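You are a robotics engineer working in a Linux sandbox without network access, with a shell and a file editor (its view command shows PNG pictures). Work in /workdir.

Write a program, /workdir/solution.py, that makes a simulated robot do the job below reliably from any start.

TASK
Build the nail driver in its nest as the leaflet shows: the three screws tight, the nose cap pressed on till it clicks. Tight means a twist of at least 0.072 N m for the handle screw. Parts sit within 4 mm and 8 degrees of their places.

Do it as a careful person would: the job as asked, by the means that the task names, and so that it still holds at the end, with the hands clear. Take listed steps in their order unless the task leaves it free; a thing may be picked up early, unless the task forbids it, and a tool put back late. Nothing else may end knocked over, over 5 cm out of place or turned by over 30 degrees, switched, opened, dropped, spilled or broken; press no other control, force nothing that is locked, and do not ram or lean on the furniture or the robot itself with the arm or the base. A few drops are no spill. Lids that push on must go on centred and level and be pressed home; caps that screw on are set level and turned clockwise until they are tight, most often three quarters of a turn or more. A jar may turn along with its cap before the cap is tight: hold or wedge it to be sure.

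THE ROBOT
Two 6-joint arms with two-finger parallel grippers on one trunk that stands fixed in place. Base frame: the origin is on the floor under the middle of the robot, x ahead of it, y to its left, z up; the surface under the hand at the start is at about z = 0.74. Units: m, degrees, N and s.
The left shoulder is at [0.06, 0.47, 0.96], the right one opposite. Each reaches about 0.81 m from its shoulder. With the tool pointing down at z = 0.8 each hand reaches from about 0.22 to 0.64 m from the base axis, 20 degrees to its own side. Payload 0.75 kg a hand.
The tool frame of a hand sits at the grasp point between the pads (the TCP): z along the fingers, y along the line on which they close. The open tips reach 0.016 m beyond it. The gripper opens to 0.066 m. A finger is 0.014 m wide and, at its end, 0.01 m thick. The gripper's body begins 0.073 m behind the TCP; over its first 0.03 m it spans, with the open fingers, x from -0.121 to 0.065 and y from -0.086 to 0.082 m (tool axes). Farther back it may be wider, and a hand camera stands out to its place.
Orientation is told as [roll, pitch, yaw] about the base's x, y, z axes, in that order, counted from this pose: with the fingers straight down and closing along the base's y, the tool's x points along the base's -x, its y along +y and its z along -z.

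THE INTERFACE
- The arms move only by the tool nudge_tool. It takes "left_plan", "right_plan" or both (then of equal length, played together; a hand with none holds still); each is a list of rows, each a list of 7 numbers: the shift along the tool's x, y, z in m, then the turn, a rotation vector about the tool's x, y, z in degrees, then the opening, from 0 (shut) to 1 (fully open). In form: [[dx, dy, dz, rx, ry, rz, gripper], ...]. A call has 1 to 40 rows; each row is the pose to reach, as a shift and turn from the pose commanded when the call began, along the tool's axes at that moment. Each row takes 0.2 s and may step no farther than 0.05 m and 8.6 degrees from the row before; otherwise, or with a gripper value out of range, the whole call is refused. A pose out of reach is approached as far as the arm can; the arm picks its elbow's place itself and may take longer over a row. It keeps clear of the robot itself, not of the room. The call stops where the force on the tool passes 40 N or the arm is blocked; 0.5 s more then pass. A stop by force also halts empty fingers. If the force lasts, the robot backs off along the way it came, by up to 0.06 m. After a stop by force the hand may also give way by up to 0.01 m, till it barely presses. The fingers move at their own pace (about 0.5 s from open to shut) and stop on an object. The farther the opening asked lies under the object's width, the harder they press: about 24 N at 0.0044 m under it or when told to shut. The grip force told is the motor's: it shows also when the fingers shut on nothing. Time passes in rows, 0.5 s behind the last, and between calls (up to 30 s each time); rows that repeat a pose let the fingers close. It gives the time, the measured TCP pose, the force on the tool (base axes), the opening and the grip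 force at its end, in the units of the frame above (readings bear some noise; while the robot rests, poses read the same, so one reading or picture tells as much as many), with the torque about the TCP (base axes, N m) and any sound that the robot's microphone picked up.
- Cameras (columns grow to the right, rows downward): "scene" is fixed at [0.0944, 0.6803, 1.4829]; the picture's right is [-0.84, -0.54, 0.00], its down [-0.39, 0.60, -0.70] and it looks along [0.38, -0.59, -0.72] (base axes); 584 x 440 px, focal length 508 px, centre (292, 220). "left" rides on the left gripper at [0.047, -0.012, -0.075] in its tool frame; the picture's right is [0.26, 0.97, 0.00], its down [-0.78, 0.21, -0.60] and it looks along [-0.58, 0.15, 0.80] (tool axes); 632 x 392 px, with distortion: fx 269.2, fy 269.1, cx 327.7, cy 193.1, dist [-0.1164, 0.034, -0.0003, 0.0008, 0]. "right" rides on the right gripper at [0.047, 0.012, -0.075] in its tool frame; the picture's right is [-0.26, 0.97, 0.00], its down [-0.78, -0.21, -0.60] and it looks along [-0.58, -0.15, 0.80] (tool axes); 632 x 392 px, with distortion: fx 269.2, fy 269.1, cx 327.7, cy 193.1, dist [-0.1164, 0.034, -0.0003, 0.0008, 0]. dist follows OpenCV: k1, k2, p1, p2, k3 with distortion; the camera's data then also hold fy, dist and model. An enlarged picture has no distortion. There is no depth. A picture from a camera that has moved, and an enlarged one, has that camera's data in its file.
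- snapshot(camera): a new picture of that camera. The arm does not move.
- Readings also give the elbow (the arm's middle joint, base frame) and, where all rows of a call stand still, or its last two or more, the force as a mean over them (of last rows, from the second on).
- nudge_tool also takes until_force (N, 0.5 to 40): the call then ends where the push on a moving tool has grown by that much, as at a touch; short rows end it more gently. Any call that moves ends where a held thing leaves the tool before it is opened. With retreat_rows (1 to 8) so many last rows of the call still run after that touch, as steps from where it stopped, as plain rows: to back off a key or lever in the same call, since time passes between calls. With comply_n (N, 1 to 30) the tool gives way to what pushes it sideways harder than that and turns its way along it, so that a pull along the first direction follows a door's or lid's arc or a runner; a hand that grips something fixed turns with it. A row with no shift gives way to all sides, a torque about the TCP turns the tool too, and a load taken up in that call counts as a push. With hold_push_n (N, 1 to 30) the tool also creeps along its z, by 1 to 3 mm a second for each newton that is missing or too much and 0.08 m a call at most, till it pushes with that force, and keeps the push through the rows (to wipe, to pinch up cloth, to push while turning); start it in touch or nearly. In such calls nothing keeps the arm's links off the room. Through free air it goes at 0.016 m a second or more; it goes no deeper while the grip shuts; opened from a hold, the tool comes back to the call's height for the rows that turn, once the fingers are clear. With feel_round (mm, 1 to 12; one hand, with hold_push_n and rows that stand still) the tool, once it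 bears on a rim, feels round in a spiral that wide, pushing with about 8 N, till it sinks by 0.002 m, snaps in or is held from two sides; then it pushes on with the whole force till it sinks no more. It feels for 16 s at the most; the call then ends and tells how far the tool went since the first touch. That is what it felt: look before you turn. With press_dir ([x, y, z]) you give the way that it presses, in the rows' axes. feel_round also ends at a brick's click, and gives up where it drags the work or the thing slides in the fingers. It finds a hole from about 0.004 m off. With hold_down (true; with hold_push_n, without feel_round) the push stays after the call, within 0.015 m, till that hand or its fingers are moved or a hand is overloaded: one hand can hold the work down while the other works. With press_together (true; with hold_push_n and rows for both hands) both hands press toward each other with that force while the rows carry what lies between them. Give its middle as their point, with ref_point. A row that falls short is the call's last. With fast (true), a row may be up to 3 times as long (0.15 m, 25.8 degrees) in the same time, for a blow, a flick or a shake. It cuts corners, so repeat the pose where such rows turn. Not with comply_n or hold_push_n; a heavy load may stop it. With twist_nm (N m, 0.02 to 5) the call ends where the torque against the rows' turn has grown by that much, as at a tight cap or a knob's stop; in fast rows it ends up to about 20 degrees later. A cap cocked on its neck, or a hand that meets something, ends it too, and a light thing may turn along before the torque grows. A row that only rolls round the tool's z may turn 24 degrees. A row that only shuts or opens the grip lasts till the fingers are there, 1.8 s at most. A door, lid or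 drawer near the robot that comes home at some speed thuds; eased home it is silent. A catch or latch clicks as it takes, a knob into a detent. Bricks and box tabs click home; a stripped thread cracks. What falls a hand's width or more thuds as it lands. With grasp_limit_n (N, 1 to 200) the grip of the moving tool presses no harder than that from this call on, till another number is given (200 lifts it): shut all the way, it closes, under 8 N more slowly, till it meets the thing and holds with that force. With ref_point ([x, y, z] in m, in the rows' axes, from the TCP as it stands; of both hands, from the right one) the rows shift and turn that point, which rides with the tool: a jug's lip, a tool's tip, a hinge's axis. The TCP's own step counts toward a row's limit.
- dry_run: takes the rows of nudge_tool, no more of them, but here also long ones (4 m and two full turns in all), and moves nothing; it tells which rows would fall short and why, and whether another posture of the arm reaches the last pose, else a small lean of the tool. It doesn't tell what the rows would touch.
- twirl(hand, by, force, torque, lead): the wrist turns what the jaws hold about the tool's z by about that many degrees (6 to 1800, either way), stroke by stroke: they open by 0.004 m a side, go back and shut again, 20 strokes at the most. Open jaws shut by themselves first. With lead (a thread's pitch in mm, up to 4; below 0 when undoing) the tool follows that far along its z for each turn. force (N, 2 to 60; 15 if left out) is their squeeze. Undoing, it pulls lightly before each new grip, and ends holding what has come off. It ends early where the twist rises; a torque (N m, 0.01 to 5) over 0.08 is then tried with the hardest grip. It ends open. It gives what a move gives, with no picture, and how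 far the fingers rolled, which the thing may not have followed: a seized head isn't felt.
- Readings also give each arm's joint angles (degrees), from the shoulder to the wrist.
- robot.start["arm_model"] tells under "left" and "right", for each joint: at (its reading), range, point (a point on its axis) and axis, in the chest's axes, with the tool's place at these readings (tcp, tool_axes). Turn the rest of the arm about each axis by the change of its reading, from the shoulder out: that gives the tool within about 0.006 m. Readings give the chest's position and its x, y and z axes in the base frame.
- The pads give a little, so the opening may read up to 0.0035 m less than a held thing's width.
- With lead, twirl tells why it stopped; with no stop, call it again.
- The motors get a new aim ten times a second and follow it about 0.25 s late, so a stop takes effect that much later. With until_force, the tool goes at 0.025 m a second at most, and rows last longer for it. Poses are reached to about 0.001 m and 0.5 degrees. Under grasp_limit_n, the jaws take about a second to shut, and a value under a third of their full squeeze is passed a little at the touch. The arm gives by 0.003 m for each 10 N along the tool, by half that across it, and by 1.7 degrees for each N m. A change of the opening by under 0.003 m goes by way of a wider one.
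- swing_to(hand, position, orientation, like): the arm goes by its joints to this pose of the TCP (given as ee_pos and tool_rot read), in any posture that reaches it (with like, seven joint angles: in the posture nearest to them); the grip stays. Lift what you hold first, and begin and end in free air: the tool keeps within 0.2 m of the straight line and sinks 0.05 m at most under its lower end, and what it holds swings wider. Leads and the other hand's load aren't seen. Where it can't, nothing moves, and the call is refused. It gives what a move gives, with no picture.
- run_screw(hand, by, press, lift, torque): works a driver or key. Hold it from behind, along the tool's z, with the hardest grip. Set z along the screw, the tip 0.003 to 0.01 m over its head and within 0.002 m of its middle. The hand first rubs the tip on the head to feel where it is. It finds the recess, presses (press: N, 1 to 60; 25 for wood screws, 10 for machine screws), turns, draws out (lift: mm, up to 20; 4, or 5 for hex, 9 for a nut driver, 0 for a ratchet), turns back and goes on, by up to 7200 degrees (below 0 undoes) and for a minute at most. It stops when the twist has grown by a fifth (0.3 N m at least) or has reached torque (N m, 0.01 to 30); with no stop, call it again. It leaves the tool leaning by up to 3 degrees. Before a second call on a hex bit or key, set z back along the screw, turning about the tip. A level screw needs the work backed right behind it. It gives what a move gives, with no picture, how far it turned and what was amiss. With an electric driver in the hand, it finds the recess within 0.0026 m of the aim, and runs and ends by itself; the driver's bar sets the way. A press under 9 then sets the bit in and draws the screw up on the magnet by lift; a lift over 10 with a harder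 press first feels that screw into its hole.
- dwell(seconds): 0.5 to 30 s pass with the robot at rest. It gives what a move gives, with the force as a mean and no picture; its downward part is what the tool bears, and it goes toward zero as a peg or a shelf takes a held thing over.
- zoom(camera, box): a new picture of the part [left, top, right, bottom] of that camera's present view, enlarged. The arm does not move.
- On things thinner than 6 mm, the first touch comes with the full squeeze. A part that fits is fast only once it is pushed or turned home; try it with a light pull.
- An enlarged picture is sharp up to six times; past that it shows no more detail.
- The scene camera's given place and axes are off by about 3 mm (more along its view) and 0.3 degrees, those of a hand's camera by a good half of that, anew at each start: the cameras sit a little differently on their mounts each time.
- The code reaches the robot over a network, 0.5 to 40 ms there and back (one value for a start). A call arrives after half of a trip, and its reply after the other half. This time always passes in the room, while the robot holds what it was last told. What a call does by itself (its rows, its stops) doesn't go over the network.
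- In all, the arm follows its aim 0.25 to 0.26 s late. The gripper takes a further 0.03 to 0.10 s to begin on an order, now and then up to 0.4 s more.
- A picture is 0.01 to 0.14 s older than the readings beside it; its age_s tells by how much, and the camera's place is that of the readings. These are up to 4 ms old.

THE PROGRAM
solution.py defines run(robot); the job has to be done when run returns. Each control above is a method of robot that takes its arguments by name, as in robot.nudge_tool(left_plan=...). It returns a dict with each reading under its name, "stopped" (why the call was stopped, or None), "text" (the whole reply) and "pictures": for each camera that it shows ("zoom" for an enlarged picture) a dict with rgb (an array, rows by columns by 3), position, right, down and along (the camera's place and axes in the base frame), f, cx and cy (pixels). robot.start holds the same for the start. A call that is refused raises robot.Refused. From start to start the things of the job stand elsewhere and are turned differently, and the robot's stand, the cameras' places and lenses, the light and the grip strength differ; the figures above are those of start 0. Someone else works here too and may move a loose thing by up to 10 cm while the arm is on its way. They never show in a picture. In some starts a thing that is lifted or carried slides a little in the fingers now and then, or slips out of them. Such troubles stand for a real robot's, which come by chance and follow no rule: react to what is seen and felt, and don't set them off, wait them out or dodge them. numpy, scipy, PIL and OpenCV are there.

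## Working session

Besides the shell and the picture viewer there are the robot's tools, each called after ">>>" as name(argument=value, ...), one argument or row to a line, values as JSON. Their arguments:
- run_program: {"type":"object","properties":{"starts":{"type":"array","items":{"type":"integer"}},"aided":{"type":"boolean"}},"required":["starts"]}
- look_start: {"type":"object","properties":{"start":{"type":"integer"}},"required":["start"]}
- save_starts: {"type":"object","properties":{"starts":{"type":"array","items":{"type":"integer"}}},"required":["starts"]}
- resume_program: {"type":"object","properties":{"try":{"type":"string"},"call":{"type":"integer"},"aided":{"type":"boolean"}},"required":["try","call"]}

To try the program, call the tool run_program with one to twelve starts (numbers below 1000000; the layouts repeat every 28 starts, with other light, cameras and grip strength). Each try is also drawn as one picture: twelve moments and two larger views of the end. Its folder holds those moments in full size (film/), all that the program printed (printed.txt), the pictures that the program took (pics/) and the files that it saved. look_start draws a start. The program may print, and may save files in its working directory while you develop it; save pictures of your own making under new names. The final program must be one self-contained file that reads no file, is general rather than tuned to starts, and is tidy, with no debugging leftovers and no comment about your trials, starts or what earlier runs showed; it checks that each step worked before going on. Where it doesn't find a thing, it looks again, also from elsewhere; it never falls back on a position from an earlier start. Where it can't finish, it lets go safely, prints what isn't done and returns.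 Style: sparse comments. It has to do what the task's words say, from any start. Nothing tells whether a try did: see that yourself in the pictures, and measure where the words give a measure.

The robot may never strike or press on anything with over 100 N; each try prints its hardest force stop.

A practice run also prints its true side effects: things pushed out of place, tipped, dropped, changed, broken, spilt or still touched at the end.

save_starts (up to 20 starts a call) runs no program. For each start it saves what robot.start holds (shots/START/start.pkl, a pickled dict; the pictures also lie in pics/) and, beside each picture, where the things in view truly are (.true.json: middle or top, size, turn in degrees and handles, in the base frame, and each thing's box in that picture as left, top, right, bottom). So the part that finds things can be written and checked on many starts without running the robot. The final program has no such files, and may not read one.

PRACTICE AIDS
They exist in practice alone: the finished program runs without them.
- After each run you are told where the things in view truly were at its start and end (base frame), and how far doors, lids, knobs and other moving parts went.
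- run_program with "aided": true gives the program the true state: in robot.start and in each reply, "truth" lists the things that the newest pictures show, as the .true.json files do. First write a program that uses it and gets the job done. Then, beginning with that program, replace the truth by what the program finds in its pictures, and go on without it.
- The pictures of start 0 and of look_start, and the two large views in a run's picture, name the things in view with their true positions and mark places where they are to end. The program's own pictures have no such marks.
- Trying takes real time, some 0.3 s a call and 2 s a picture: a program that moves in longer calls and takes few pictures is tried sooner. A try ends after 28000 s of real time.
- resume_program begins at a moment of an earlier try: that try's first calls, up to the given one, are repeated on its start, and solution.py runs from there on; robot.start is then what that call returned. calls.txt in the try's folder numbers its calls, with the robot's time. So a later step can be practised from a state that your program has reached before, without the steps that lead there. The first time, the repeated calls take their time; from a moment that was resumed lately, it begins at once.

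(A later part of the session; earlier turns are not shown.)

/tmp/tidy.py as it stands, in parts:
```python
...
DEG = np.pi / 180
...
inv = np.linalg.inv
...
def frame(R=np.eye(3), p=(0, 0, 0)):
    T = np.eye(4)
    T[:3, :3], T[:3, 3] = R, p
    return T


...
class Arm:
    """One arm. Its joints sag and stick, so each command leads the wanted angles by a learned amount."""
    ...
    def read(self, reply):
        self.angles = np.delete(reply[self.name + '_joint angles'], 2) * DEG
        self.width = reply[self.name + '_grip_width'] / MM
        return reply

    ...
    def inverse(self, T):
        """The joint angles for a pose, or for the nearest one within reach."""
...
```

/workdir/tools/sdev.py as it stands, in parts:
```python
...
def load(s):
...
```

```bash
cd /workdir; cat tools/harness.py; cat tools/main_dev.py
```

```text
# ---- development harness
import pickle, os, time, traceback
np.set_printoptions(precision=2,suppress=True,linewidth=200)
U6=np.r_[[MM]*3,[DEG]*3]
class Abort(Exception): pass
class Counted:
    def __init__(s,r): s.r,s.n,s.start,s.truth,s.t=r,0,r.start,[],0;s.Refused=r.Refused;s.wait={};s.stops=0;s.start={**pickle.load(open('/workdir/shots/0/start.pkl','rb')),**r.start}
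    def __getattr__(s,name):
        f=getattr(s.r,name)
        def g(**k):
            t=time.time();out=f(**k);s.n+=1;s.wait[name]=s.wait.get(name,0)+time.time()-t;s.stops+='force' in str(out.get('stopped'));s.t=out.get('time',s.t);s.last=out
            if out.get('truth') and out.get('pictures'): s.truth=out['truth']
            if s.stops==DEV.get('most',8) or s.n==1250: s.stops+=1;raise Abort()
            return out
        return g
DEV=dict(robot=None,view=None,im=None,k=0,t0=time.time(),out=None)
def log(*a):
    if DEV['out'] is None: DEV['out']=open('log.txt','w')
    print('%d %.0fs'%(DEV['robot'].n if DEV['robot'] else 0,time.time()-DEV['t0']),*a,file=DEV['out'],flush=True)
def show(view,thing,pose,share):
    if not hasattr(view,'dev'):
        view.dev=D={};D['k']=0;DEV['i']=DEV.get('i',0)+1;D['name']='v%04d_%03d'%(DEV['robot'].n,DEV['i'])
        D['im']=np.clip(view.rgb*float(min(2.2,110/np.median(view.rgb[...,0]))),0,255).astype(np.uint8)
        D['rec']=dict(rgb=cv2.imencode('.png',view.rgb,[cv2.IMWRITE_PNG_COMPRESSION,1])[1],f=view.f,centre=view.centre,pose=view.pose,fits=[],
            blockers=[(next((t.name for t in DEV['B'].things if t.shape is s),99. if s is PALM else float(abs(s.solids[0].corners[:,1]).min()*2000-.2)),view.pose@inv(b)) for s,b,_,_ in view.blockers])
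    D=view.dev;im=D['im'];col=[(0,255,0),(0,255,255),(255,255,0),(255,0,255)][D['k']%4];D['k']+=1
    for p in view.edges(thing.shape,inv(view.pose)@pose,4)[1]: im[int(round(p[1])),int(round(p[0]))]=col
    cv2.putText(im,'%s %.2f'%(thing.name,share),(3,14+14*D['k']),0,.45,col,1)
    cv2.imwrite(D['name']+'.jpg',im[...,::-1],[cv2.IMWRITE_JPEG_QUALITY,92]);D['rec']['fits'].append((thing.name,pose,share));pickle.dump(D['rec'],open(D['name']+'.pkl','wb'))
def checkpoint(B,name):
    st=dict(things=[{k:v for k,v in t.__dict__.items() if k in('pose','fitted','cradled','state','home','tight')} for t in B.things],
      arms=[{k:(B.things.index(v) if k=='held' and v else v) for k,v in a.__dict__.items() if k!='robot'} for a in B.arms],
      B={k:v for k,v in B.__dict__.items() if k in('floor','edge','random','memo')},active=B.active and B.active.name,n=B.robot.n)
    pickle.dump(st,open('state_%s.pkl'%name,'wb'));log('CHECKPOINT',name,'cpu %.0f'%time.process_time(),{k:int(v) for k,v in B.robot.wait.items()})
def restore(B,f):
    st=pickle.load(open(f,'rb'))
    for t,d in zip(B.things,st['things']): t.__dict__.update(d)
    for a,d in zip(B.arms,st['arms']):
        a.__dict__.update(d)
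        if d['held'] is not None: a.held=B.things[d['held']]
    B.__dict__.update(st['B']);B.active=st['active'] and getattr(B,st['active']);B.robot.n=st['n']
    if B.parts[7].fitted: B.close_up()
def begin(robot,cls):
    DEV['robot']=robot=Counted(robot);DEV['t0']=time.time();DEV['B']=B=cls(robot);return B
def tr(part):
    name={'pegged half':'pegged','drilled half':'drilled','ram':'brass','button':'release','screw':'handle screw','driver':'electric','tube':'nail tube'}.get(part.name,part.name)
    return [(t['centre'],t.get('tilt'),t.get('yaw')) for t in DEV['robot'].truth if name in t['name'] and 'centre' in t]
TN={'pegged half':'pegged','drilled half':'drilled','ram':'brass','button':'release','screw':'handle screw','driver':'electric','tube':'nail tube'}
def halfframe():
    B=DEV['B']
    for t in DEV['robot'].truth:
        if 'pegged' in t['name'] and B.parts[0].fitted: DEV['H']=flat(*t['centre'],t['yaw']*DEG)@shift(-74.85,42.4,-11)
    return DEV.get('H',B.nest.pose)
def off(part):
    H=halfframe();L=[t for t in DEV['robot'].truth if TN.get(part.name,part.name) in t['name'] and 'tilt' in t]
    if not L: return 'T-'
    want=apply(part.home,part.shape.middle if part.name!='pegged half' else np.array([74.85,-42.4,11])*MM)
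    t=min(L,key=lambda t:norm(apply(inv(H),t['centre'])-want))
    return 'T%s t%s y%s'%(((apply(inv(H),t['centre'])-want)/MM).round(0).astype(int).tolist(),t['tilt'],t['yaw'])
def bit():
    B=DEV['B']
    if not B.robot.start.get('truth') and not DEV['robot'].truth: return ''
    DEV['robot'].zoom(camera='right',box=[0,0,632,392]);T=DEV['robot'].truth
    sh=[t for t in T if 'shaft' in t['name']];S=[t for t in T if t['name']=='handle screw']
    if not sh: return 'B-'
    sh=sh[0];p=np.array(sh['pivot'])
    if not S: return 'B%s'%(p/MM)
    s=min(S,key=lambda t:norm(t['centre']-p))
    return 'B%s z%.0f sz%.0f ax%s turn %.0f yaw %.0f'%(((p-s['centre'])[:2]/MM).round(0),p[2]/MM-780,s['centre'][2]/MM-769.5,sh['axis'][:2],sh['now'],s['yaw'])
def said(r): return [l for l in r['text'].split('\n') if not l.startswith(('left','right','chest','time'))],r['right_ft_force']
def final():
    B=DEV['B']
    for p in B.parts[:12]:
        log('FINAL',p.name,off(p))
Bench.part=lambda self,name: next(t for t in self.things if t.name==name)
def run(robot):
    cv2.setNumThreads(1)
    B=begin(robot,Builder)
    import re
    k=int(re.search(r'start(\d+)',os.getcwd())[1])
    DEV['short']=k in SHORT
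    DEV['inner']=k in INNER
    try: B.build()
    except Abort: log('ABORT');return
    except Exception: log(traceback.format_exc())
    try: B.leave()
    except Exception: log(traceback.format_exc())
    log('UNDONE',B.undone());print('UNDONE',B.undone()[:2]);checkpoint(B,'end')
    try: final()
    except Exception: log(traceback.format_exc())
SHORT=()
INNER=()
```

```bash
cd /workdir; ls runs/045_start1033 | grep -v "^v0" | head -40; sed -n 696,712p runs/045_start1033/calls.txt | cut -c1-400; ls tools
```

```text
calls.txt
film
film.png
log.txt
pics
printed.txt
solution.py
state_buffer.pkl
state_button.pkl
state_button_spring.pkl
state_drilled_half.pkl
state_driver.pkl
state_looked.pkl
state_pegged_half.pkl
state_ram.pkl
state_ram_spring.pkl
state_screw0.pkl
state_screw1.pkl
state_screw2.pkl
state_tube.pkl
v1008_337.jpg
v1008_337.pkl
v1009_338.jpg
v1009_338.pkl
v1011_339.jpg
v1011_339.pkl
v1012_340.jpg
v1012_340.pkl
v1013_341.jpg
v1013_341.pkl
v1015_342.jpg
v1015_342.pkl
v1016_343.jpg
v1016_343.pkl
v1019_344.jpg
v1019_344.pkl
v1020_345.jpg
v1020_345.pkl
v1032_346.jpg
v1032_346.pkl
696 1275.9 s zoom
697 1278.1 s nudge_tool
698 1278.1 s zoom
699 1279.8 s nudge_tool
700 1279.9 s zoom
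701 1280.3 s zoom
702 1282.0 s nudge_tool
703 1283.6 s nudge_tool
704 1283.6 s zoom
705 1284.0 s zoom
706 1284.2 s zoom
707 1286.5 s nudge_tool
708 1286.6 s zoom
709 1289.5 s nudge_tool
710 1289.6 s zoom
711 1292.6 s nudge_tool
712 1292.6 s zoom
brief.sh
build.sh
dev.py
ed.py
feas.py
harness.py
keys.pkl
keys.py
kin.py
lay.py
lint.py
lint2.py
main.py
main_dev.py
main_exp.py
main_exp2.py
mock.py
mont.py
part.sh
sdev.py
seg.sh
sum.py
tidy.py
vdev.py
viz.py
```

```bash
cd /workdir; ls runs/045_start1033/pics | sed -n '1,3p'; ls runs/045_start1033/pics | grep -E "^(69[0-9]|70[0-9]|71[0-2])_" ; cat runs/045_start1033/pics/698_*.json | head -c 900; cat tools/dev.py | head -30; cat src/a_geom.py | head -90
```

```text
000_left.json
000_left.png
000_right.json
693_zoom.json
693_zoom.png
703_zoom.json
703_zoom.png
704_zoom.json
704_zoom.png
706_zoom.json
706_zoom.png
707_zoom.json
707_zoom.png
709_zoom.json
709_zoom.png
710_zoom.json
710_zoom.png
712_zoom.json
712_zoom.png
import sys,time,pickle,glob; sys.path.insert(0,'/workdir/tools'); sys.path.insert(0,'/workdir/src')
from viz import save,grid,ortho
from scipy.spatial import cKDTree
for f in sorted(glob.glob('/workdir/src/[a-y]_*.py')): exec(compile(open(f).read(),f,'exec'))
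np.set_printoptions(precision=2,suppress=True,linewidth=200)
U6=np.r_[[MM]*3,[DEG]*3]
def draw(v,shape,pose,col=(0,255,0),im=None,gain=None,gap=3):
    if im is None:
        gain=gain or min(2.5,130/np.median(v.rgb[...,0]))
        im=np.clip(v.rgb*float(gain),0,255).astype(np.uint8)
    _,uv,n,_=v.edges(shape,inv(v.pose)@pose,gap)
    for p in uv: im[int(round(p[1])),int(round(p[0]))]=col
    return im
def campose(p): return frame(Rotation.from_matrix(np.array([p['right'],p['down'],p['along']]).T).as_matrix(),p['position'])
def bundle(make,par,items,rounds=6,sig=2.0,wide=(4,2),fixed=()):
    """items: [view,pose,prior pose,cov,*args]; refines dict par of make(par,*args)"""
    keys=[k for k in par if k not in fixed];par=dict(par);p0=np.array([par[k] for k in keys],float)
    for w in np.geomspace(*wide,rounds):
        A=np.eye(len(keys))/sig**2;b=(p0-[par[k] for k in keys])/sig**2;gs=[];cache={}
        for it in items:
            v,T,prior,cov=it[:4];a=tuple(it[4:])
            if a not in cache: cache[a]=[make(par,*a)]+[make({**par,k:par[k]+.05},*a) for k in keys]
            S=cache[a][0]
            T,_,g=v.fit(S,prior,cov,w,T);it[1]=T;gs.append(g);C=inv(v.pose)@T
            P,uv,n,looks=v.edges(S,C)
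            if len(P)<8: continue
            off=np.arange(-w-1,w+1.01,.25);s=v.strength(uv,n,looks,off)
            k=np.argmax(np.sqrt(np.maximum(s,0))*np.exp(-(off/w/1.5)**2)*(s>=np.roll(s,1,1))*(s>np.roll(s,-1,1)),1);miss=off[k]
            wt=np.clip((s[np.arange(len(k)),k]-.02)/.08,0,1)/(1+(miss/(.5*w))**2)**2/2
            seen=apply(C,P);sl=np.c_[n,-np.sum(n*seen[:,:2],1)/seen[:,2]]*v.f/seen[:,2:]@C[:3,:3];J=np.c_[sl,np.cross(P,sl)]
"""Builds the nail driver in its nest, guided by the hand cameras."""
import itertools
from collections import namedtuple
from contextlib import contextmanager, suppress
from functools import lru_cache

import cv2
import numpy as np
from scipy.optimize import least_squares
from scipy.spatial import ConvexHull, cKDTree
from scipy.spatial.transform import Rotation

MM = 0.001
DEG = np.pi / 180
TABLE = 0.74
PLATE = 0.006
X, Y, Z = np.eye(3)
inv = np.linalg.inv
norm = np.linalg.norm


class Failed(Exception):
    """A step did not work."""


# ---------------------------------------------------------------- geometry

def rot(v):
    return cv2.Rodrigues(np.asarray(v, float))[0]


def rotvec(R):
    return Rotation.from_matrix(R).as_rotvec()


def frame(R=np.eye(3), p=(0, 0, 0)):
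    T = np.eye(4)
    T[:3, :3], T[:3, 3] = R, p
    return T


def shift(x=0.0, y=0.0, z=0.0):
    """A shift given in mm."""
    return frame(p=np.array([x, y, z]) * MM)


def turn(axis, degrees):
    return frame(rot(np.asarray(axis) * degrees * DEG))


def flat(x, y, z, yaw):
    return frame(rot(Z * yaw), (x, y, z))


def twist(d):
    return frame(rot(d[3:]), d[:3])


def untwist(T):
    return np.r_[T[:3, 3], rotvec(T[:3, :3])]


def apply(T, P):
    return np.asarray(P) @ T[:3, :3].T + T[:3, 3]


def unit(v):
    return v / np.sqrt(np.sum(v * v, axis=-1, keepdims=True) + 1e-24)


def heading(T):
    return np.arctan2(T[1, 0], T[0, 0])


def angle(a, b):
    return np.arccos(np.clip(unit(a) @ unit(b), -1, 1)) / DEG


def spread(move, tilt):
    """Covariance of a pose from its deviations in mm and degrees."""
    return np.diag(np.r_[np.ones(3) * move * MM, np.ones(3) * tilt * DEG] ** 2 + 1e-14)


def carried(T, cov):
    """The covariance of a pose's error, as felt in a frame T that rides with it."""
    R, A = T[:3, :3].T, np.zeros((6, 6))
    A[:3, :3] = A[3:, 3:] = R
    A[:3, 3:] = R @ np.cross(np.eye(3), T[:3, 3]).T
    return A @ cov @ A.T
cat: 'runs/045_start1033/pics/698_*.json': No such file or directory
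```

View /workdir/runs/045_start1033/film.png

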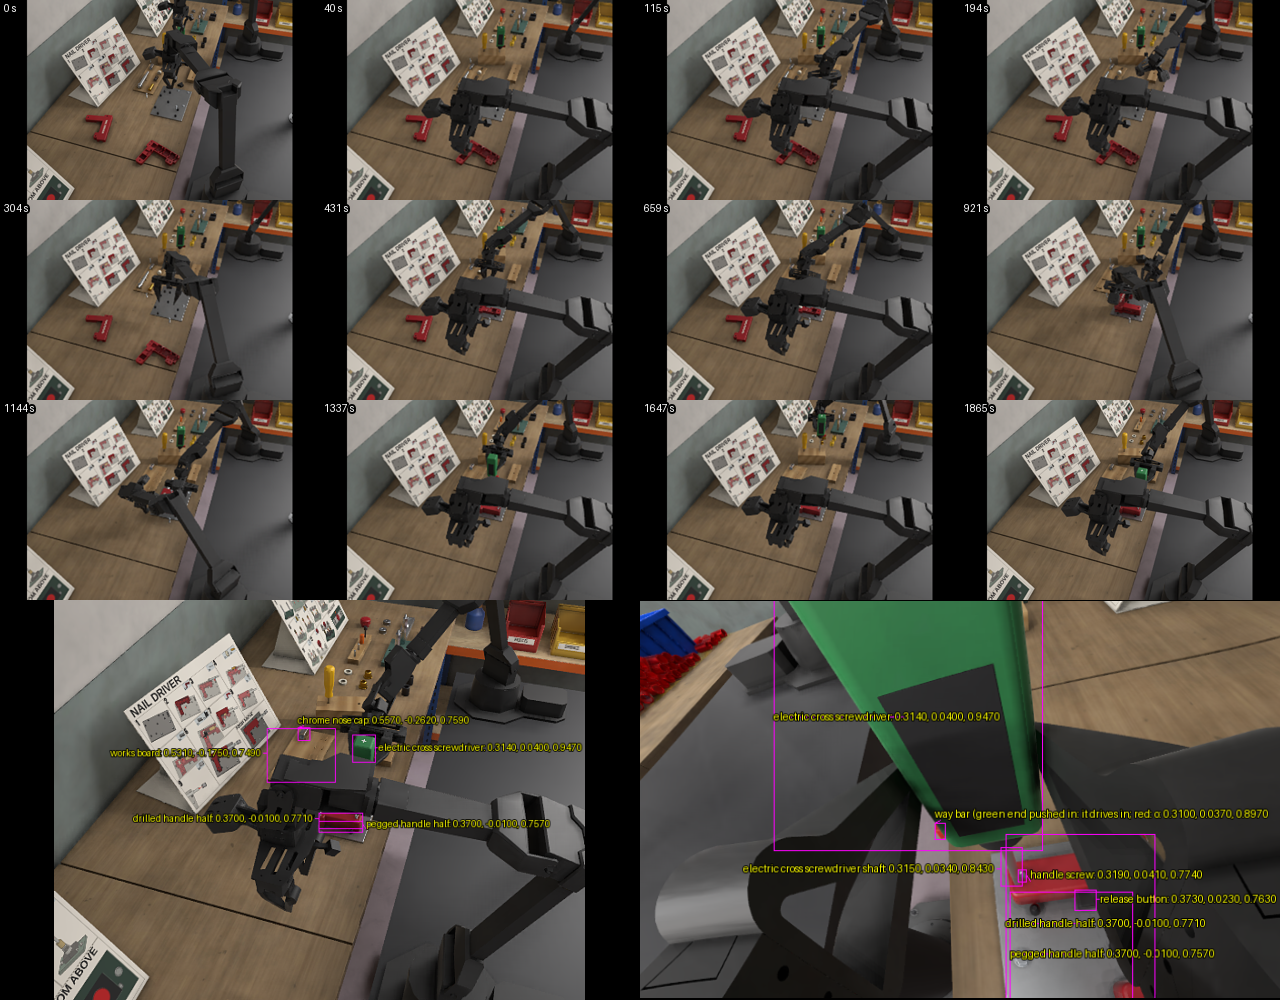

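```bash
cd /workdir; cat > /tmp/p4.py <<'E'
exec(open('/workdir/tools/dev.py').read().split('def draw')[0])
import json,re,os
class R:
    start=pickle.load(open('/workdir/shots/0/start.pkl','rb'))
def log(*a):pass
for d in sys.argv[1:]:
    st=pickle.load(open(d+'/state_driver.pkl','rb'))
    arm=Arm(R,'right'); a=[a for a in st['arms'] if a['name']=='right'][0]
    print(d,'learned',(a['learned']/DEG).round(2).tolist(),'offs',(a['offsets']/DEG).round(1))
    mount=frame(np.array([[-.2562,.9666,0],[-.7756,-.2058,-.5966],[-.5767,-.1527,.8025]]).T,(0.0471,0.0126,-0.075))
    prev=None;n=0
    for l in open(d+'/log.txt'):
        m=re.match(r'(\d+) \S+ (aim|peck|press) (.*)',l)
        if not m: continue
        k=int(m[1]);f=d+'/pics/%03d_zoom.json'%k
        if not os.path.exists(f): f=d+'/pics/%03d_zoom.json'%(k+1)
        if not os.path.exists(f): continue
        p=json.load(open(f))
        C=frame(Rotation.from_matrix(np.array([p['right'],p['down'],p['along']]).T).as_matrix(),p['position'])
        if n==0: print({k:v for k,v in p.items() if k in('position','along')},f)
        T=C@inv(mount);q=arm.inverse(T)/DEG
        if m[2]=='aim':
            q0=q;T0=T;print('aim q',q.round(1))
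        else:
            want=arm.inverse(frame(p=(0,0,T[2,3]-T0[2,3]))@T0)/DEG
            print('  ',m[2],'dq',(q-q0).round(2),'excess',(q-want).round(2),m[3][:60])
        n+=1
        if n>22: break
E
python /tmp/p4.py runs/045_start1033 runs/045_start1021 2>&1 | cut -c1-200; cat runs/045_start1033/pics/709_zoom.json
```

```text
runs/045_start1033 learned [[0.09, 0.51, 0.51, 0.46, -1.22, -0.42], [0.06, 0.68, 0.32, 1.48, -1.41, 0.58], [0.13, 0.34, 0.71, -0.56, -1.02, -1.42]] offs [ 0.1 -0.4  0.5  1.  -2.   0. ]
{'position': [0.3993, 0.1043, 0.8963], 'along': [0.0881, -0.6137, -0.7846]} runs/045_start1033/pics/706_zoom.json
aim q [ 56.4  65.8  26.    0.4  90.9 120.8]
   peck dq [-0.65  0.68  0.    2.12 -2.65 -0.94] excess [-0.65 -0.06  0.    2.12 -1.91 -0.94] [-0.03  1.03 -1.79] [-2.5  -1.21] B[ 0. -1.] z8 sz4 ax[-0.01
   press dq [ -20.05  -49.76   81.25   43.08  -49.19 -181.74] excess [ -20.05  -42.62   81.25   43.07  -56.33 -181.79] 7 [-0.66 -1.  ] [-2.65 -1.32  3.41] B[3. 4.] z5 sz4 ax[-0.02
   press dq [-0.97  1.21  0.    3.15 -5.38 -1.27] excess [-0.97 -0.09  0.    3.15 -4.08 -1.26] 9 [-0.28  1.6 ] [2.58 1.84 6.05] B[-5. -2.] z3 sz2 ax[0.02, 
   press dq [ -20.01  -49.8    81.22   43.06  -49.24 -181.73] excess [ -20.01  -42.62   81.22   43.06  -56.42 -181.77] 11 [ 2.16 -1.38] [ 3.43 -1.1   9.94] B[-6.  3.] z0 sz-0 ax[0
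   press dq [ -19.91  -49.74   81.15   43.07  -49.35 -181.66] excess [ -19.91  -42.56   81.15   43.06  -56.53 -181.7 ] 12 [-6.07  2.95] [-8.66  2.84  9.93] B[7. 1.] z0 sz-0 ax[-0.
   press dq [-1.11 -1.97  0.    3.37 -2.37 -1.15] excess [-1.11 -0.14  0.    3.37 -4.2  -1.16] 12 [ 2.01 -0.  ] [3.91 0.49 9.51] B[-6.  4.] z0 sz-0 ax[0.02
   press dq [-68.95 -45.23  69.28  50.22   9.25 -66.57] excess [-68.95 -30.87  69.28  50.21  -5.11 -66.66] 12 [0.34 0.83] [-0.25  1.68  9.95] B[-2. -7.] z0 sz-0 ax[0.0
   peck dq [-22.99 -46.11  80.85  78.13 -41.8  -52.42] excess [-22.99 -35.85  80.85  78.12 -52.06 -52.48] [0.25 0.45 2.67] [-2.5  -0.59] B[-1. -1.] z3 sz-0 ax[0.0, 0.
   press dq [-22.99 -46.12  80.85  78.03 -41.8  -52.38] excess [-22.99 -35.87  80.85  78.03 -52.05 -52.44] 7 [-3.83  1.64] [-6.75  1.9   3.04] B[ 7. -2.] z0 sz-0 ax[-0
   press dq [-22.95 -45.87  80.84  78.94 -41.61 -53.36] excess [-22.95 -35.61  80.84  78.93 -51.87 -53.42] 12 [ 3.16 -2.07] [ 5.22 -2.38  3.36] B[-8. -5.] z0 sz-0 ax[0
   press dq [-22.95 -45.89  80.88  78.93 -41.62 -53.37] excess [-22.95 -35.64  80.88  78.92 -51.87 -53.43] 12 [ 0.81 -1.  ] [ 2.23 -1.4   3.28] B[-6. -5.] z0 sz-0 ax[0
   press dq [-23.07 -45.22  81.14  80.64 -41.81 -56.18] excess [-23.07 -35.29  81.14  80.63 -51.74 -56.24] 12 [ 0.77 -1.1 ] [ 2.85 -1.47  3.46] B[-5. -5.] z0 sz-0 ax[0
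   press dq [-23.25 -46.47  80.46  78.09 -41.52 -52.76] excess [-23.25 -35.75  80.46  78.08 -52.24 -52.82] 12 [-0.19  1.49] [0.98 0.53 3.03] B[-5. -8.] z0 sz-0 ax[0.02
aim q [ 33.9  18.6 109.2  79.8  47.4  66.2]
   press dq [-0.37  1.46 -1.81  1.15  2.1  -1.16] excess [-0.37  1.82 -1.65  1.61  2.01 -1.85] 12 [-3.58  1.33] [-5.96  1.09  2.34] B[8. 2.] z0 sz-0 ax[-0.
   press dq [-0.38  1.45 -1.79  1.14  2.1  -1.16] excess [-0.38  1.8  -1.63  1.6   2.   -1.85] 12 [3.88 0.05] [5.76 0.21 1.98] B[-4. -5.] z0 sz-0 ax[0.0, 0
   press dq [-0.45  2.34 -0.45  3.57  1.17 -4.19] excess [-0.45  1.34 -0.86  2.29  1.4  -2.31] 12 [ 4.43 -3.45] [ 6.95 -4.24  2.65] B[-7. -2.] z0 sz-0 ax[0
   press dq [-0.91  2.34 -0.23  3.7   1.04 -5.65] excess [-0.91  1.21 -0.69  2.25  1.3  -3.52] 12 [ 2.52 -2.32] [ 4.87 -1.97  2.67] B[-6. -3.] z0 sz-0 ax[0
   peck dq [-0.97  2.49 -0.16  6.04  3.38 -7.36] excess [-0.97  2.15 -0.3   5.6   3.46 -6.71] [ 0.36 -1.7  -0.5 ] [-2.5  -0.56] B[0. 0.] z2 sz-0 ax[0.0, 0
   press dq [-0.97  2.49 -0.15  6.05  3.37 -7.37] excess [-0.97  2.15 -0.3   5.61  3.45 -6.72] 12 [-3.11  1.73] [-2.12  1.96  2.36] B[ 3. -6.] z0 sz-0 ax[-
   press dq [-1.3   2.53 -0.43  5.98  3.36 -7.4 ] excess [-1.3   2.31 -0.53  5.71  3.41 -6.99] 12 [1.53 3.88] [ 4.01  7.05 17.83] B[ -3. -19.] z-15 sz-0 ax
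aim q [ 33.1  22.  109.6  87.4  50.9  57.1]
runs/045_start1021 learned [[0.03, -0.3, 0.17, 0.01, -0.04, 0.02], [0.02, -0.21, -0.02, -0.08, -0.04, -0.06], [0.04, -0.39, 0.37, 0.1, -0.03, 0.1]] offs [ 0.7  0.  -0.4  0.2 -0.7 -0.5]
{'position': [0.4219, 0.0946, 0.9033], 'along': [0.4203, -0.5346, -0.7332]} runs/045_start1021/pics/667_zoom.json
   press dq [ 21.11  43.3  -83.63 -92.61  42.72  29.85] excess [  21.11   29.95  -84.21 -103.83   41.97   47.71] 7 [-0.53  0.28] [-0.11  0.03  1.95] B[0. 0.] z5 sz4 ax[0.0, 
   press dq [ -2.88  15.57 -27.09 -33.32   9.15 -87.52] excess [ -2.88   8.14 -28.11 -40.19   9.02 -76.63] 9 [ 0.28 -0.38] [ 0.34 -0.06  4.32] B[ 0. -1.] z3 sz2 ax[0.0
   press dq [ 21.16  44.25 -83.63 -92.27  40.58  29.89] excess [  21.16   28.98  -83.88 -104.74   39.58   49.75] 12 [-0.47 -2.22] [-0.46 -2.89  6.39] B[0. 0.] z2 sz-0 ax[0.0
   press dq [ 21.09  44.11 -83.63 -92.28  40.68  29.39] excess [  21.09   29.12  -83.93 -104.56   39.72   48.97] 12 [1.9 2. ] [0.65 2.5  7.15] B[0. 0.] z2 sz-0 ax[-0.01, -0.
   press dq [ -3.07  15.64 -27.34 -33.33   9.3  -87.66] excess [ -3.07   8.31 -28.35 -40.11   9.19 -76.91] 12 [-2.55 -1.49] [-1.44 -2.07  7.49] B[0. 0.] z2 sz-0 ax[0.0
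   press dq [ 21.    44.75 -83.63 -92.01  39.78  29.69] excess [  21.     28.54  -83.69 -105.04   38.65   50.47] 12 [1.72 0.19] [0.54 0.18 7.99] B[0. 0.] z2 sz-0 ax[-0.01, 0
   peck dq [ -3.66   3.01 -12.77 -12.33   1.34  14.81] excess [ -3.66   5.62 -11.85  -9.49   1.1   10.29] [-0.54 -0.44 -0.3 ] [0. 0.] B[0. 0.] z7 sz4 ax[0.0, 0.0] tur
   press dq [  21.26   43.2   -83.63 -105.63   78.44   43.15] excess [  21.26   39.39  -84.4  -109.36   78.5    49.06] 7 [-0.89 -0.43] [-0.47 -0.81  0.96] B[0. 0.] z5 sz4 ax[0.0, 
   press dq [ -3.36   3.75 -11.82 -11.32   0.86  13.17] excess [ -3.36   5.12 -11.38  -9.86   0.76  10.85] 12 [ 1.22 -0.79] [ 0.45 -0.67  5.38] B[0. 0.] z2 sz-0 ax[0.0
   press dq [  21.25   43.07  -83.63 -105.76   78.62   43.09] excess [  21.25   39.52  -84.37 -109.24   78.69   48.6 ] 12 [-0.13 -0.4 ] [ 0.26 -0.52  7.69] B[0. 0.] z1 sz-0 ax[0.0
   press dq [ -3.42   3.61 -11.89 -11.67   0.63  13.62] excess [ -3.42   5.05 -11.43 -10.13   0.52  11.17] 12 [ 1.27 -0.23] [ 0.4  -0.14  7.34] B[0. 0.] z1 sz-0 ax[0.0
   press dq [ -3.42   3.61 -11.89 -11.67   0.63  13.62] excess [ -3.42   5.05 -11.43 -10.13   0.51  11.17] 12 [-1.76 -0.33] [-0.94 -1.07  6.85] B[0. 0.] z2 sz-0 ax[0.0
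aim q [29.8 26.5 99.4 78.4 50.7 66.7]
   peck dq [ 0.   -0.01  0.01  0.02 -0.01  0.02] excess [ 0.   -0.    0.01  0.03 -0.01 -0.  ] [-0.45 -1.19 -1.03] [0. 0.] B[0. 0.] z7 sz4 ax[0.0, 0.0] tur
   press dq [ 24.6   38.51 -73.42 -96.69  78.74  33.61] excess [ 24.6   35.59 -74.26 -99.76  79.4   38.42] 7 [-1.65 -0.14] [-1.17 -0.32  1.96] B[0. 0.] z5 sz4 ax[0.0, 
   press dq [ 24.6   38.5  -73.42 -96.7   78.75  33.61] excess [ 24.6   35.6  -74.26 -99.75  79.4   38.4 ] 9 [ 0.03 -0.33] [-0.85 -0.12  2.16] B[-1.  0.] z5 sz2 ax[-0.
   press dq [ 16.     0.55  -5.51   1.43 -12.15  10.74] excess [ 16.     2.67  -4.56   3.85 -12.83   6.89] 12 [ 0.37 -0.68] [-0.4  -0.81  4.89] B[0. 0.] z2 sz-0 ax[-0.
   press dq [  37.12   38.31  -73.42 -102.6    73.44   64.42] excess [  37.12   35.49  -74.24 -105.58   74.08   69.08] 12 [-0.46 -0.73] [ 0.19 -1.4   6.42] B[0. 0.] z2 sz-0 ax[0.0
   press dq [ 16.38   1.48  -5.11   2.39 -13.31   9.72] excess [ 16.38   2.46  -4.71   3.49 -13.6    7.99] 12 [ 1.43 -0.65] [ 0.9  -0.84  6.21] B[ 0. -1.] z2 sz-0 ax[-
   press dq [ 16.38   1.48  -5.11   2.39 -13.32   9.73] excess [ 16.38   2.45  -4.71   3.48 -13.61   7.99] 12 [ 0.68 -1.39] [ 1.14 -1.75  7.28] B[0. 0.] z1 sz-0 ax[0.0
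{"position": [0.3994, 0.1, 0.8905], "right": [0.9807, 0.1916, -0.0383], "down": [0.1782, -0.7963, 0.578], "along": [0.0803, -0.5737, -0.8151], "f": 465.3, "cx": 310.2, "cy": 299.9, "age_s": 0.025}
```

```bash
cd /workdir; cat > /tmp/p5.py <<'E'
exec(open('/workdir/tools/dev.py').read().split('def draw')[0])
import os
for d in ['runs/045_start1033','runs/042_start197']:
    for f in sorted(glob.glob(d+'/state_*.pkl'),key=os.path.getmtime):
        st=pickle.load(open(f,'rb'));a=[a for a in st['arms'] if a['name']=='right'][0];L=a['learned']/DEG
        print(f[-22:],st['n'],'mean',L[0].round(1),'fric',((L[1]-L[2])/2).round(1))
for f in sorted(glob.glob('runs/04[235]_*/state_driver.pkl')):
    st=pickle.load(open(f,'rb'))
    print(f[5:19],*[str(x) for a in st['arms'] for L in [a['learned']/DEG] for x in (L[0].round(1),((L[1]-L[2])/2).round(1))])
E
python /tmp/p5.py 2>&1 | cut -c1-200; grep -E "STOP|REFUSED" runs/045_start1033/log.txt runs/042_start197/log.txt | cut -c1-250
```

```text
t1033/state_looked.pkl 97 mean [ 0.   0.2  0.8  0.  -1.2  0.1] fric [ 0.  -0.1 -0.1  0.  -0.3 -0.3]
/state_pegged_half.pkl 117 mean [ 0.   0.2  0.9  0.1 -1.2  0.2] fric [-0.  -0.  -0.1  0.  -0.3 -0.3]
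art1033/state_tube.pkl 153 mean [ 0.1  0.2  0.9  0.1 -1.2  0.1] fric [ 0.   0.1 -0.2  0.1 -0.4 -0.2]
t1033/state_buffer.pkl 188 mean [ 0.   0.5  0.5  0.  -1.   0.1] fric [-0.   0.2  0.1  0.  -0.3 -0.2]
tart1033/state_ram.pkl 230 mean [ 0.1  0.6  0.1  0.1 -0.8  0.1] fric [-0.   0.1  0.  -0.  -0.2 -0.1]
3/state_ram_spring.pkl 284 mean [ 0.   0.6  0.3  0.  -0.9  0.1] fric [-0.  -0.   0.  -0.1 -0.3 -0.1]
tate_button_spring.pkl 325 mean [ 0.   0.7  0.3  0.1 -0.8  0.1] fric [ 0.   0.   0.  -0.1 -0.3 -0.2]
t1033/state_button.pkl 367 mean [ 0.1  0.8  0.1 -0.  -0.8  0.1] fric [ 0.  -0.  -0.1  0.  -0.2 -0. ]
state_drilled_half.pkl 412 mean [ 0.1  0.8  0.1 -0.1 -0.9  0.2] fric [ 0.   0.  -0.2  0.1 -0.1  0.1]
t1033/state_screw0.pkl 482 mean [ 0.1  0.7  0.2  0.1 -1.   0.2] fric [ 0.   0.2 -0.2  0.1 -0.3  0.1]
t1033/state_screw1.pkl 586 mean [ 0.1  1.   0.2  1.1 -0.9 -1.1] fric [ 0.  -0.  -0.2  0.9 -0.2  1. ]
t1033/state_screw2.pkl 640 mean [ 0.1  0.6  0.4  0.4 -1.1 -0.5] fric [-0.   0.  -0.2  1.  -0.1  0.8]
t1033/state_driver.pkl 668 mean [ 0.1  0.5  0.5  0.5 -1.2 -0.4] fric [-0.   0.2 -0.2  1.  -0.2  1. ]
rt197/state_looked.pkl 101 mean [-0.   0.4  0.2  0.  -0.8  0. ] fric [-0.   0.2  0.1  0.  -0.3 -0.2]
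/state_pegged_half.pkl 169 mean [-0.1  0.8 -0.1  0.  -0.8  0. ] fric [ 0.   0.1  0.   0.  -0.1 -0.3]
tart197/state_tube.pkl 208 mean [ 0.   0.7 -0.  -0.  -0.9  0.1] fric [-0.1  0.2  0.2  0.  -0.2 -0.1]
rt197/state_buffer.pkl 269 mean [-0.   0.8 -0.2 -0.  -0.6  0.1] fric [-0.   0.2 -0.1 -0.  -0.1  0. ]
start197/state_ram.pkl 302 mean [-0.   0.8 -0.5 -0.  -0.4  0.1] fric [-0.   0.1 -0.2 -0.  -0.2 -0. ]
7/state_ram_spring.pkl 403 mean [-0.1  0.8 -0.4  0.1 -0.4 -0.1] fric [ 0.   0.1 -0.1 -0.  -0.2 -0. ]
tate_button_spring.pkl 448 mean [-0.1  0.7 -0.2  0.1 -0.5 -0.2] fric [ 0.1  0.2 -0.3 -0.  -0.4 -0.1]
rt197/state_button.pkl 510 mean [-0.1  0.7 -0.3  0.1 -0.4 -0.2] fric [ 0.1  0.1 -0.3 -0.  -0.2 -0. ]
state_drilled_half.pkl 572 mean [-0.1  0.7 -0.2  0.1 -0.4 -0.1] fric [-0.   0.3 -0.1  0.  -0.3  0. ]
rt197/state_screw0.pkl 616 mean [-0.   0.7 -0.1  0.1 -0.5 -0.2] fric [-0.   0.3 -0.2  0.1 -0.4  0.1]
rt197/state_screw1.pkl 721 mean [-0.2  0.8 -0.2  0.1 -0.5 -0.3] fric [ 0.   0.1 -0.1 -0.1 -0.2 -0.1]
rt197/state_screw2.pkl 886 mean [-0.1  0.4  0.5 -1.3 -0.5  0.9] fric [ 0.   0.2 -0.2  1.  -0.1  0.7]
rt197/state_driver.pkl 945 mean [-0.1  0.2  0.9 -0.2 -1.1  0.3] fric [0.1 0.1 0.3 1.7 0.1 0.9]
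042_start196/s [ 0.1  0.5  0.1  0.1 -0.6  0.2] [-0.  -0.1 -0.   0.1 -0.  -0. ] [-0.   0.1  0.2  0.  -0.5 -0. ] [-0.1  0.  -0.1 -0.  -0.3 -0. ]
042_start197/s [ 0.2 -0.1  0.6  0.2 -0.5 -0.1] [-0.1 -0.  -0.3  0.2 -0.3  0.1] [-0.1  0.2  0.9 -0.2 -1.1  0.3] [0.1 0.1 0.3 1.7 0.1 0.9]
042_start200/s [-0.  -0.3  0.2  0.1 -0.1 -0. ] [ 0.   0.  -0.1 -0.  -0.   0. ] [ 0.  -0.1 -0.  -0.  -0.   0.1] [-0.   0.1 -0.1 -0.1 -0.2 -0.1]
042_start204/s [-0.1 -0.1 -0.1 -0.   0.  -0. ] [ 0.   0.  -0.2 -0.  -0.1 -0.1] [ 0.  -0.2  0.   0.  -0.1  0. ] [ 0.1  0.1 -0.1  0.1 -0.1 -0.1]
042_start205/s [-0.  -0.2  0.1  0.  -0.   0. ] [ 0.  -0.  -0.2 -0.  -0.1 -0.1] [ 0.1  0.2  0.1 -0.1 -0.6  0.2] [ 0.   0.1  0.1  0.1 -0.1  0. ]
042_start208/s [ 0.2 -0.3  0.3  0.  -0.  -0. ] [-0.   0.  -0.2 -0.1  0.1 -0.1] [-0.  -0.2  0.  -0.  -0.   0.1] [-0.  -0.  -0.1  0.  -0.   0. ]
042_start212/s [ 0.  -0.3  0.2  0.1 -0.1 -0. ] [ 0.  -0.  -0.1  0.  -0.1 -0.1] [ 0.  -0.   0.5  0.  -0.7 -0. ] [ 0.   0.1  0.   0.1 -0.3  0.1]
043_start226/s [-0.  -0.1 -0.   0.1  0.  -0. ] [-0.  -0.  -0.   0.  -0.1 -0. ] [ 0.1 -0.2  1.3 -0.  -1.2  0.1] [-0.   0.1 -0.1  0.  -0.2  0.1]
043_start229/s [-0.  -0.2  0.  -0.  -0.   0.1] [ 0.   0.1 -0.1 -0.1 -0.1 -0.3] [ 0.  -0.1 -0.3  0.  -0.4 -0. ] [ 0.1  0.2 -0.1  0.2 -0.2  0. ]
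043_start238/s [ 0.   0.3  0.1  0.1 -0.5 -0.1] [ 0.  -0.1 -0.1  0.3  0.   0.1] [-0.1  0.  -0.3  0.1  0.2 -0.1] [-0.1  0.  -0.  -0.1 -0.   0. ]
043_start239/s [-0.2 -0.4  0.2  0.1  0.  -0.3] [ 0.1 -0.1 -0.2  0.1 -0.  -0. ] [-0.  -0.2  0.2 -0.1 -0.   0.1] [-0.   0.1 -0.3  0.1 -0.1 -0. ]
043_start241/s [ 0.1 -0.   0.8  0.1 -0.9  0.1] [ 0.   0.2 -0.1  0.3 -0.2  0.1] [-0.1 -0.2 -0.1  0.1 -0.  -0.1] [ 0.   0.1 -0.2  0.  -0.2 -0. ]
043_start242/s [-0.  -0.1 -0.  -0.   0.1  0. ] [-0.   0.  -0.1 -0.  -0.1 -0.2] [-0.  -0.1 -0.1 -0.1  0.1  0.1] [-0.  -0.1 -0.1 -0.  -0.1 -0.1]
043_start245/s [-0.1  0.4  0.4  0.5 -0.1 -0.8] [ 0.  -0.  -0.1  0.3 -0.   0.1] [-0.   0.2  0.3  0.  -0.4  0.2] [ 0.   0.1 -0.   0.2 -0.2  0.5]
043_start246/s [ 0.   0.2  0.1  0.1 -0.4  0.1] [ 0.  -0.  -0.  -0.  -0.1  0.1] [ 0.1 -0.2  0.1  0.  -0.1  0.1] [-0.1  0.1 -0.   0.  -0.2  0.1]
043_start247/s [-0.   0.3  0.   0.1 -0.5 -0.1] [-0.  -0.   0.1 -0.  -0.2  0.1] [ 0.1 -0.  -0.4  0.1  0.1  0. ] [ 0.1  0.   0.   0.1 -0.  -0.1]
043_start251/s [-0.1 -0.2  0.3  0.2 -0.2 -0.3] [ 0.1 -0.  -0.2  0.2 -0.1 -0. ] [-0.1  0.1 -0.1 -0.  -0.  -0.1] [-0.1 -0.  -0.2 -0.  -0.1 -0.1]
045_start1011/ [-0.  -0.3  0.1 -0.  -0.   0. ] [ 0.  -0.  -0.3  0.  -0.  -0.1] [-0.   0.3  0.1 -0.2 -0.7  0.2] [ 0.   0.1 -0.1  0.3 -0.1  0.1]
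045_start1014/ [-0.1  0.5 -0.1  0.1 -0.4 -0.1] [-0.1  0.  -0.1  0.1 -0.1 -0.1] [ 0.  -0.   0.7  0.2 -0.8 -0.1] [ 0.1  0.3  0.1  0.1 -0.3  0.1]
045_start1018/ [-0.1 -0.1  0.4  0.2 -0.5 -0.3] [ 0.1  0.  -0.1  0.3 -0.2  0.1] [-0.1  0.7  0.1 -0.  -0.9  0. ] [ 0.  -0.  -0.   0.2 -0.1  0.2]
045_start1019/ [-0.1 -0.1  0.1  0.3 -0.1 -0.4] [ 0.1  0.1 -0.   0.2 -0.2  0.3] [ 0.  -0.   0.1  0.  -0.   0.1] [-0.  -0.1 -0.  -0.  -0.1 -0.1]
045_start1021/ [-0.1  0.   0.5  0.1 -0.7 -0.1] [ 0.   0.  -0.2  0.1 -0.3 -0. ] [ 0.  -0.3  0.2  0.  -0.   0. ] [-0.   0.1 -0.2 -0.1 -0.  -0.1]
045_start1027/ [-0.  -0.   0.5  0.1 -0.5 -0.2] [-0.   0.2  0.   0.2 -0.3  0.2] [ 0.   0.5 -0.  -0.1 -0.5  0.2] [-0.1 -0.1 -0.  -0.   0.1 -0.1]
045_start1028/ [-0.  -0.2  0.   0.1 -0.  -0.1] [-0.   0.1 -0.2  0.  -0.1  0. ] [ 0.1 -0.1 -0.1  0.   0.1  0.2] [-0.1  0.  -0.2 -0.2 -0.1 -0.1]
045_start1033/ [ 0.1 -0.1 -0.2  0.   0.2  0.1] [-0.1 -0.  -0.2  0.   0.  -0.1] [ 0.1  0.5  0.5  0.5 -1.2 -0.4] [-0.   0.2 -0.2  1.  -0.2  1. ]
045_start238/s [-0.  -0.3  0.2  0.  -0.1  0. ] [ 0.  -0.  -0.2 -0.  -0.  -0.2] [-0.  -0.   0.6  0.  -0.5 -0. ] [-0.   0.2  0.   0.1 -0.2  0.1]
045_start251/s [ 0.  -0.2  0.1  0.1 -0.1 -0.1] [-0.   0.1 -0.   0.  -0.2 -0. ] [ 0.  -0.1 -0.1  0.1  0.1  0. ] [-0.  -0.1  0.1 -0.1 -0.1 -0.1]
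runs/042_start197/log.txt:137 1139s STOP stopped in row 7 (right hand): the held thing left the tool; the commanded pose is now the measured one 0.577 (['stopped in row 7 (right hand): the held thing left the tool; the commanded pose is now the measu
```

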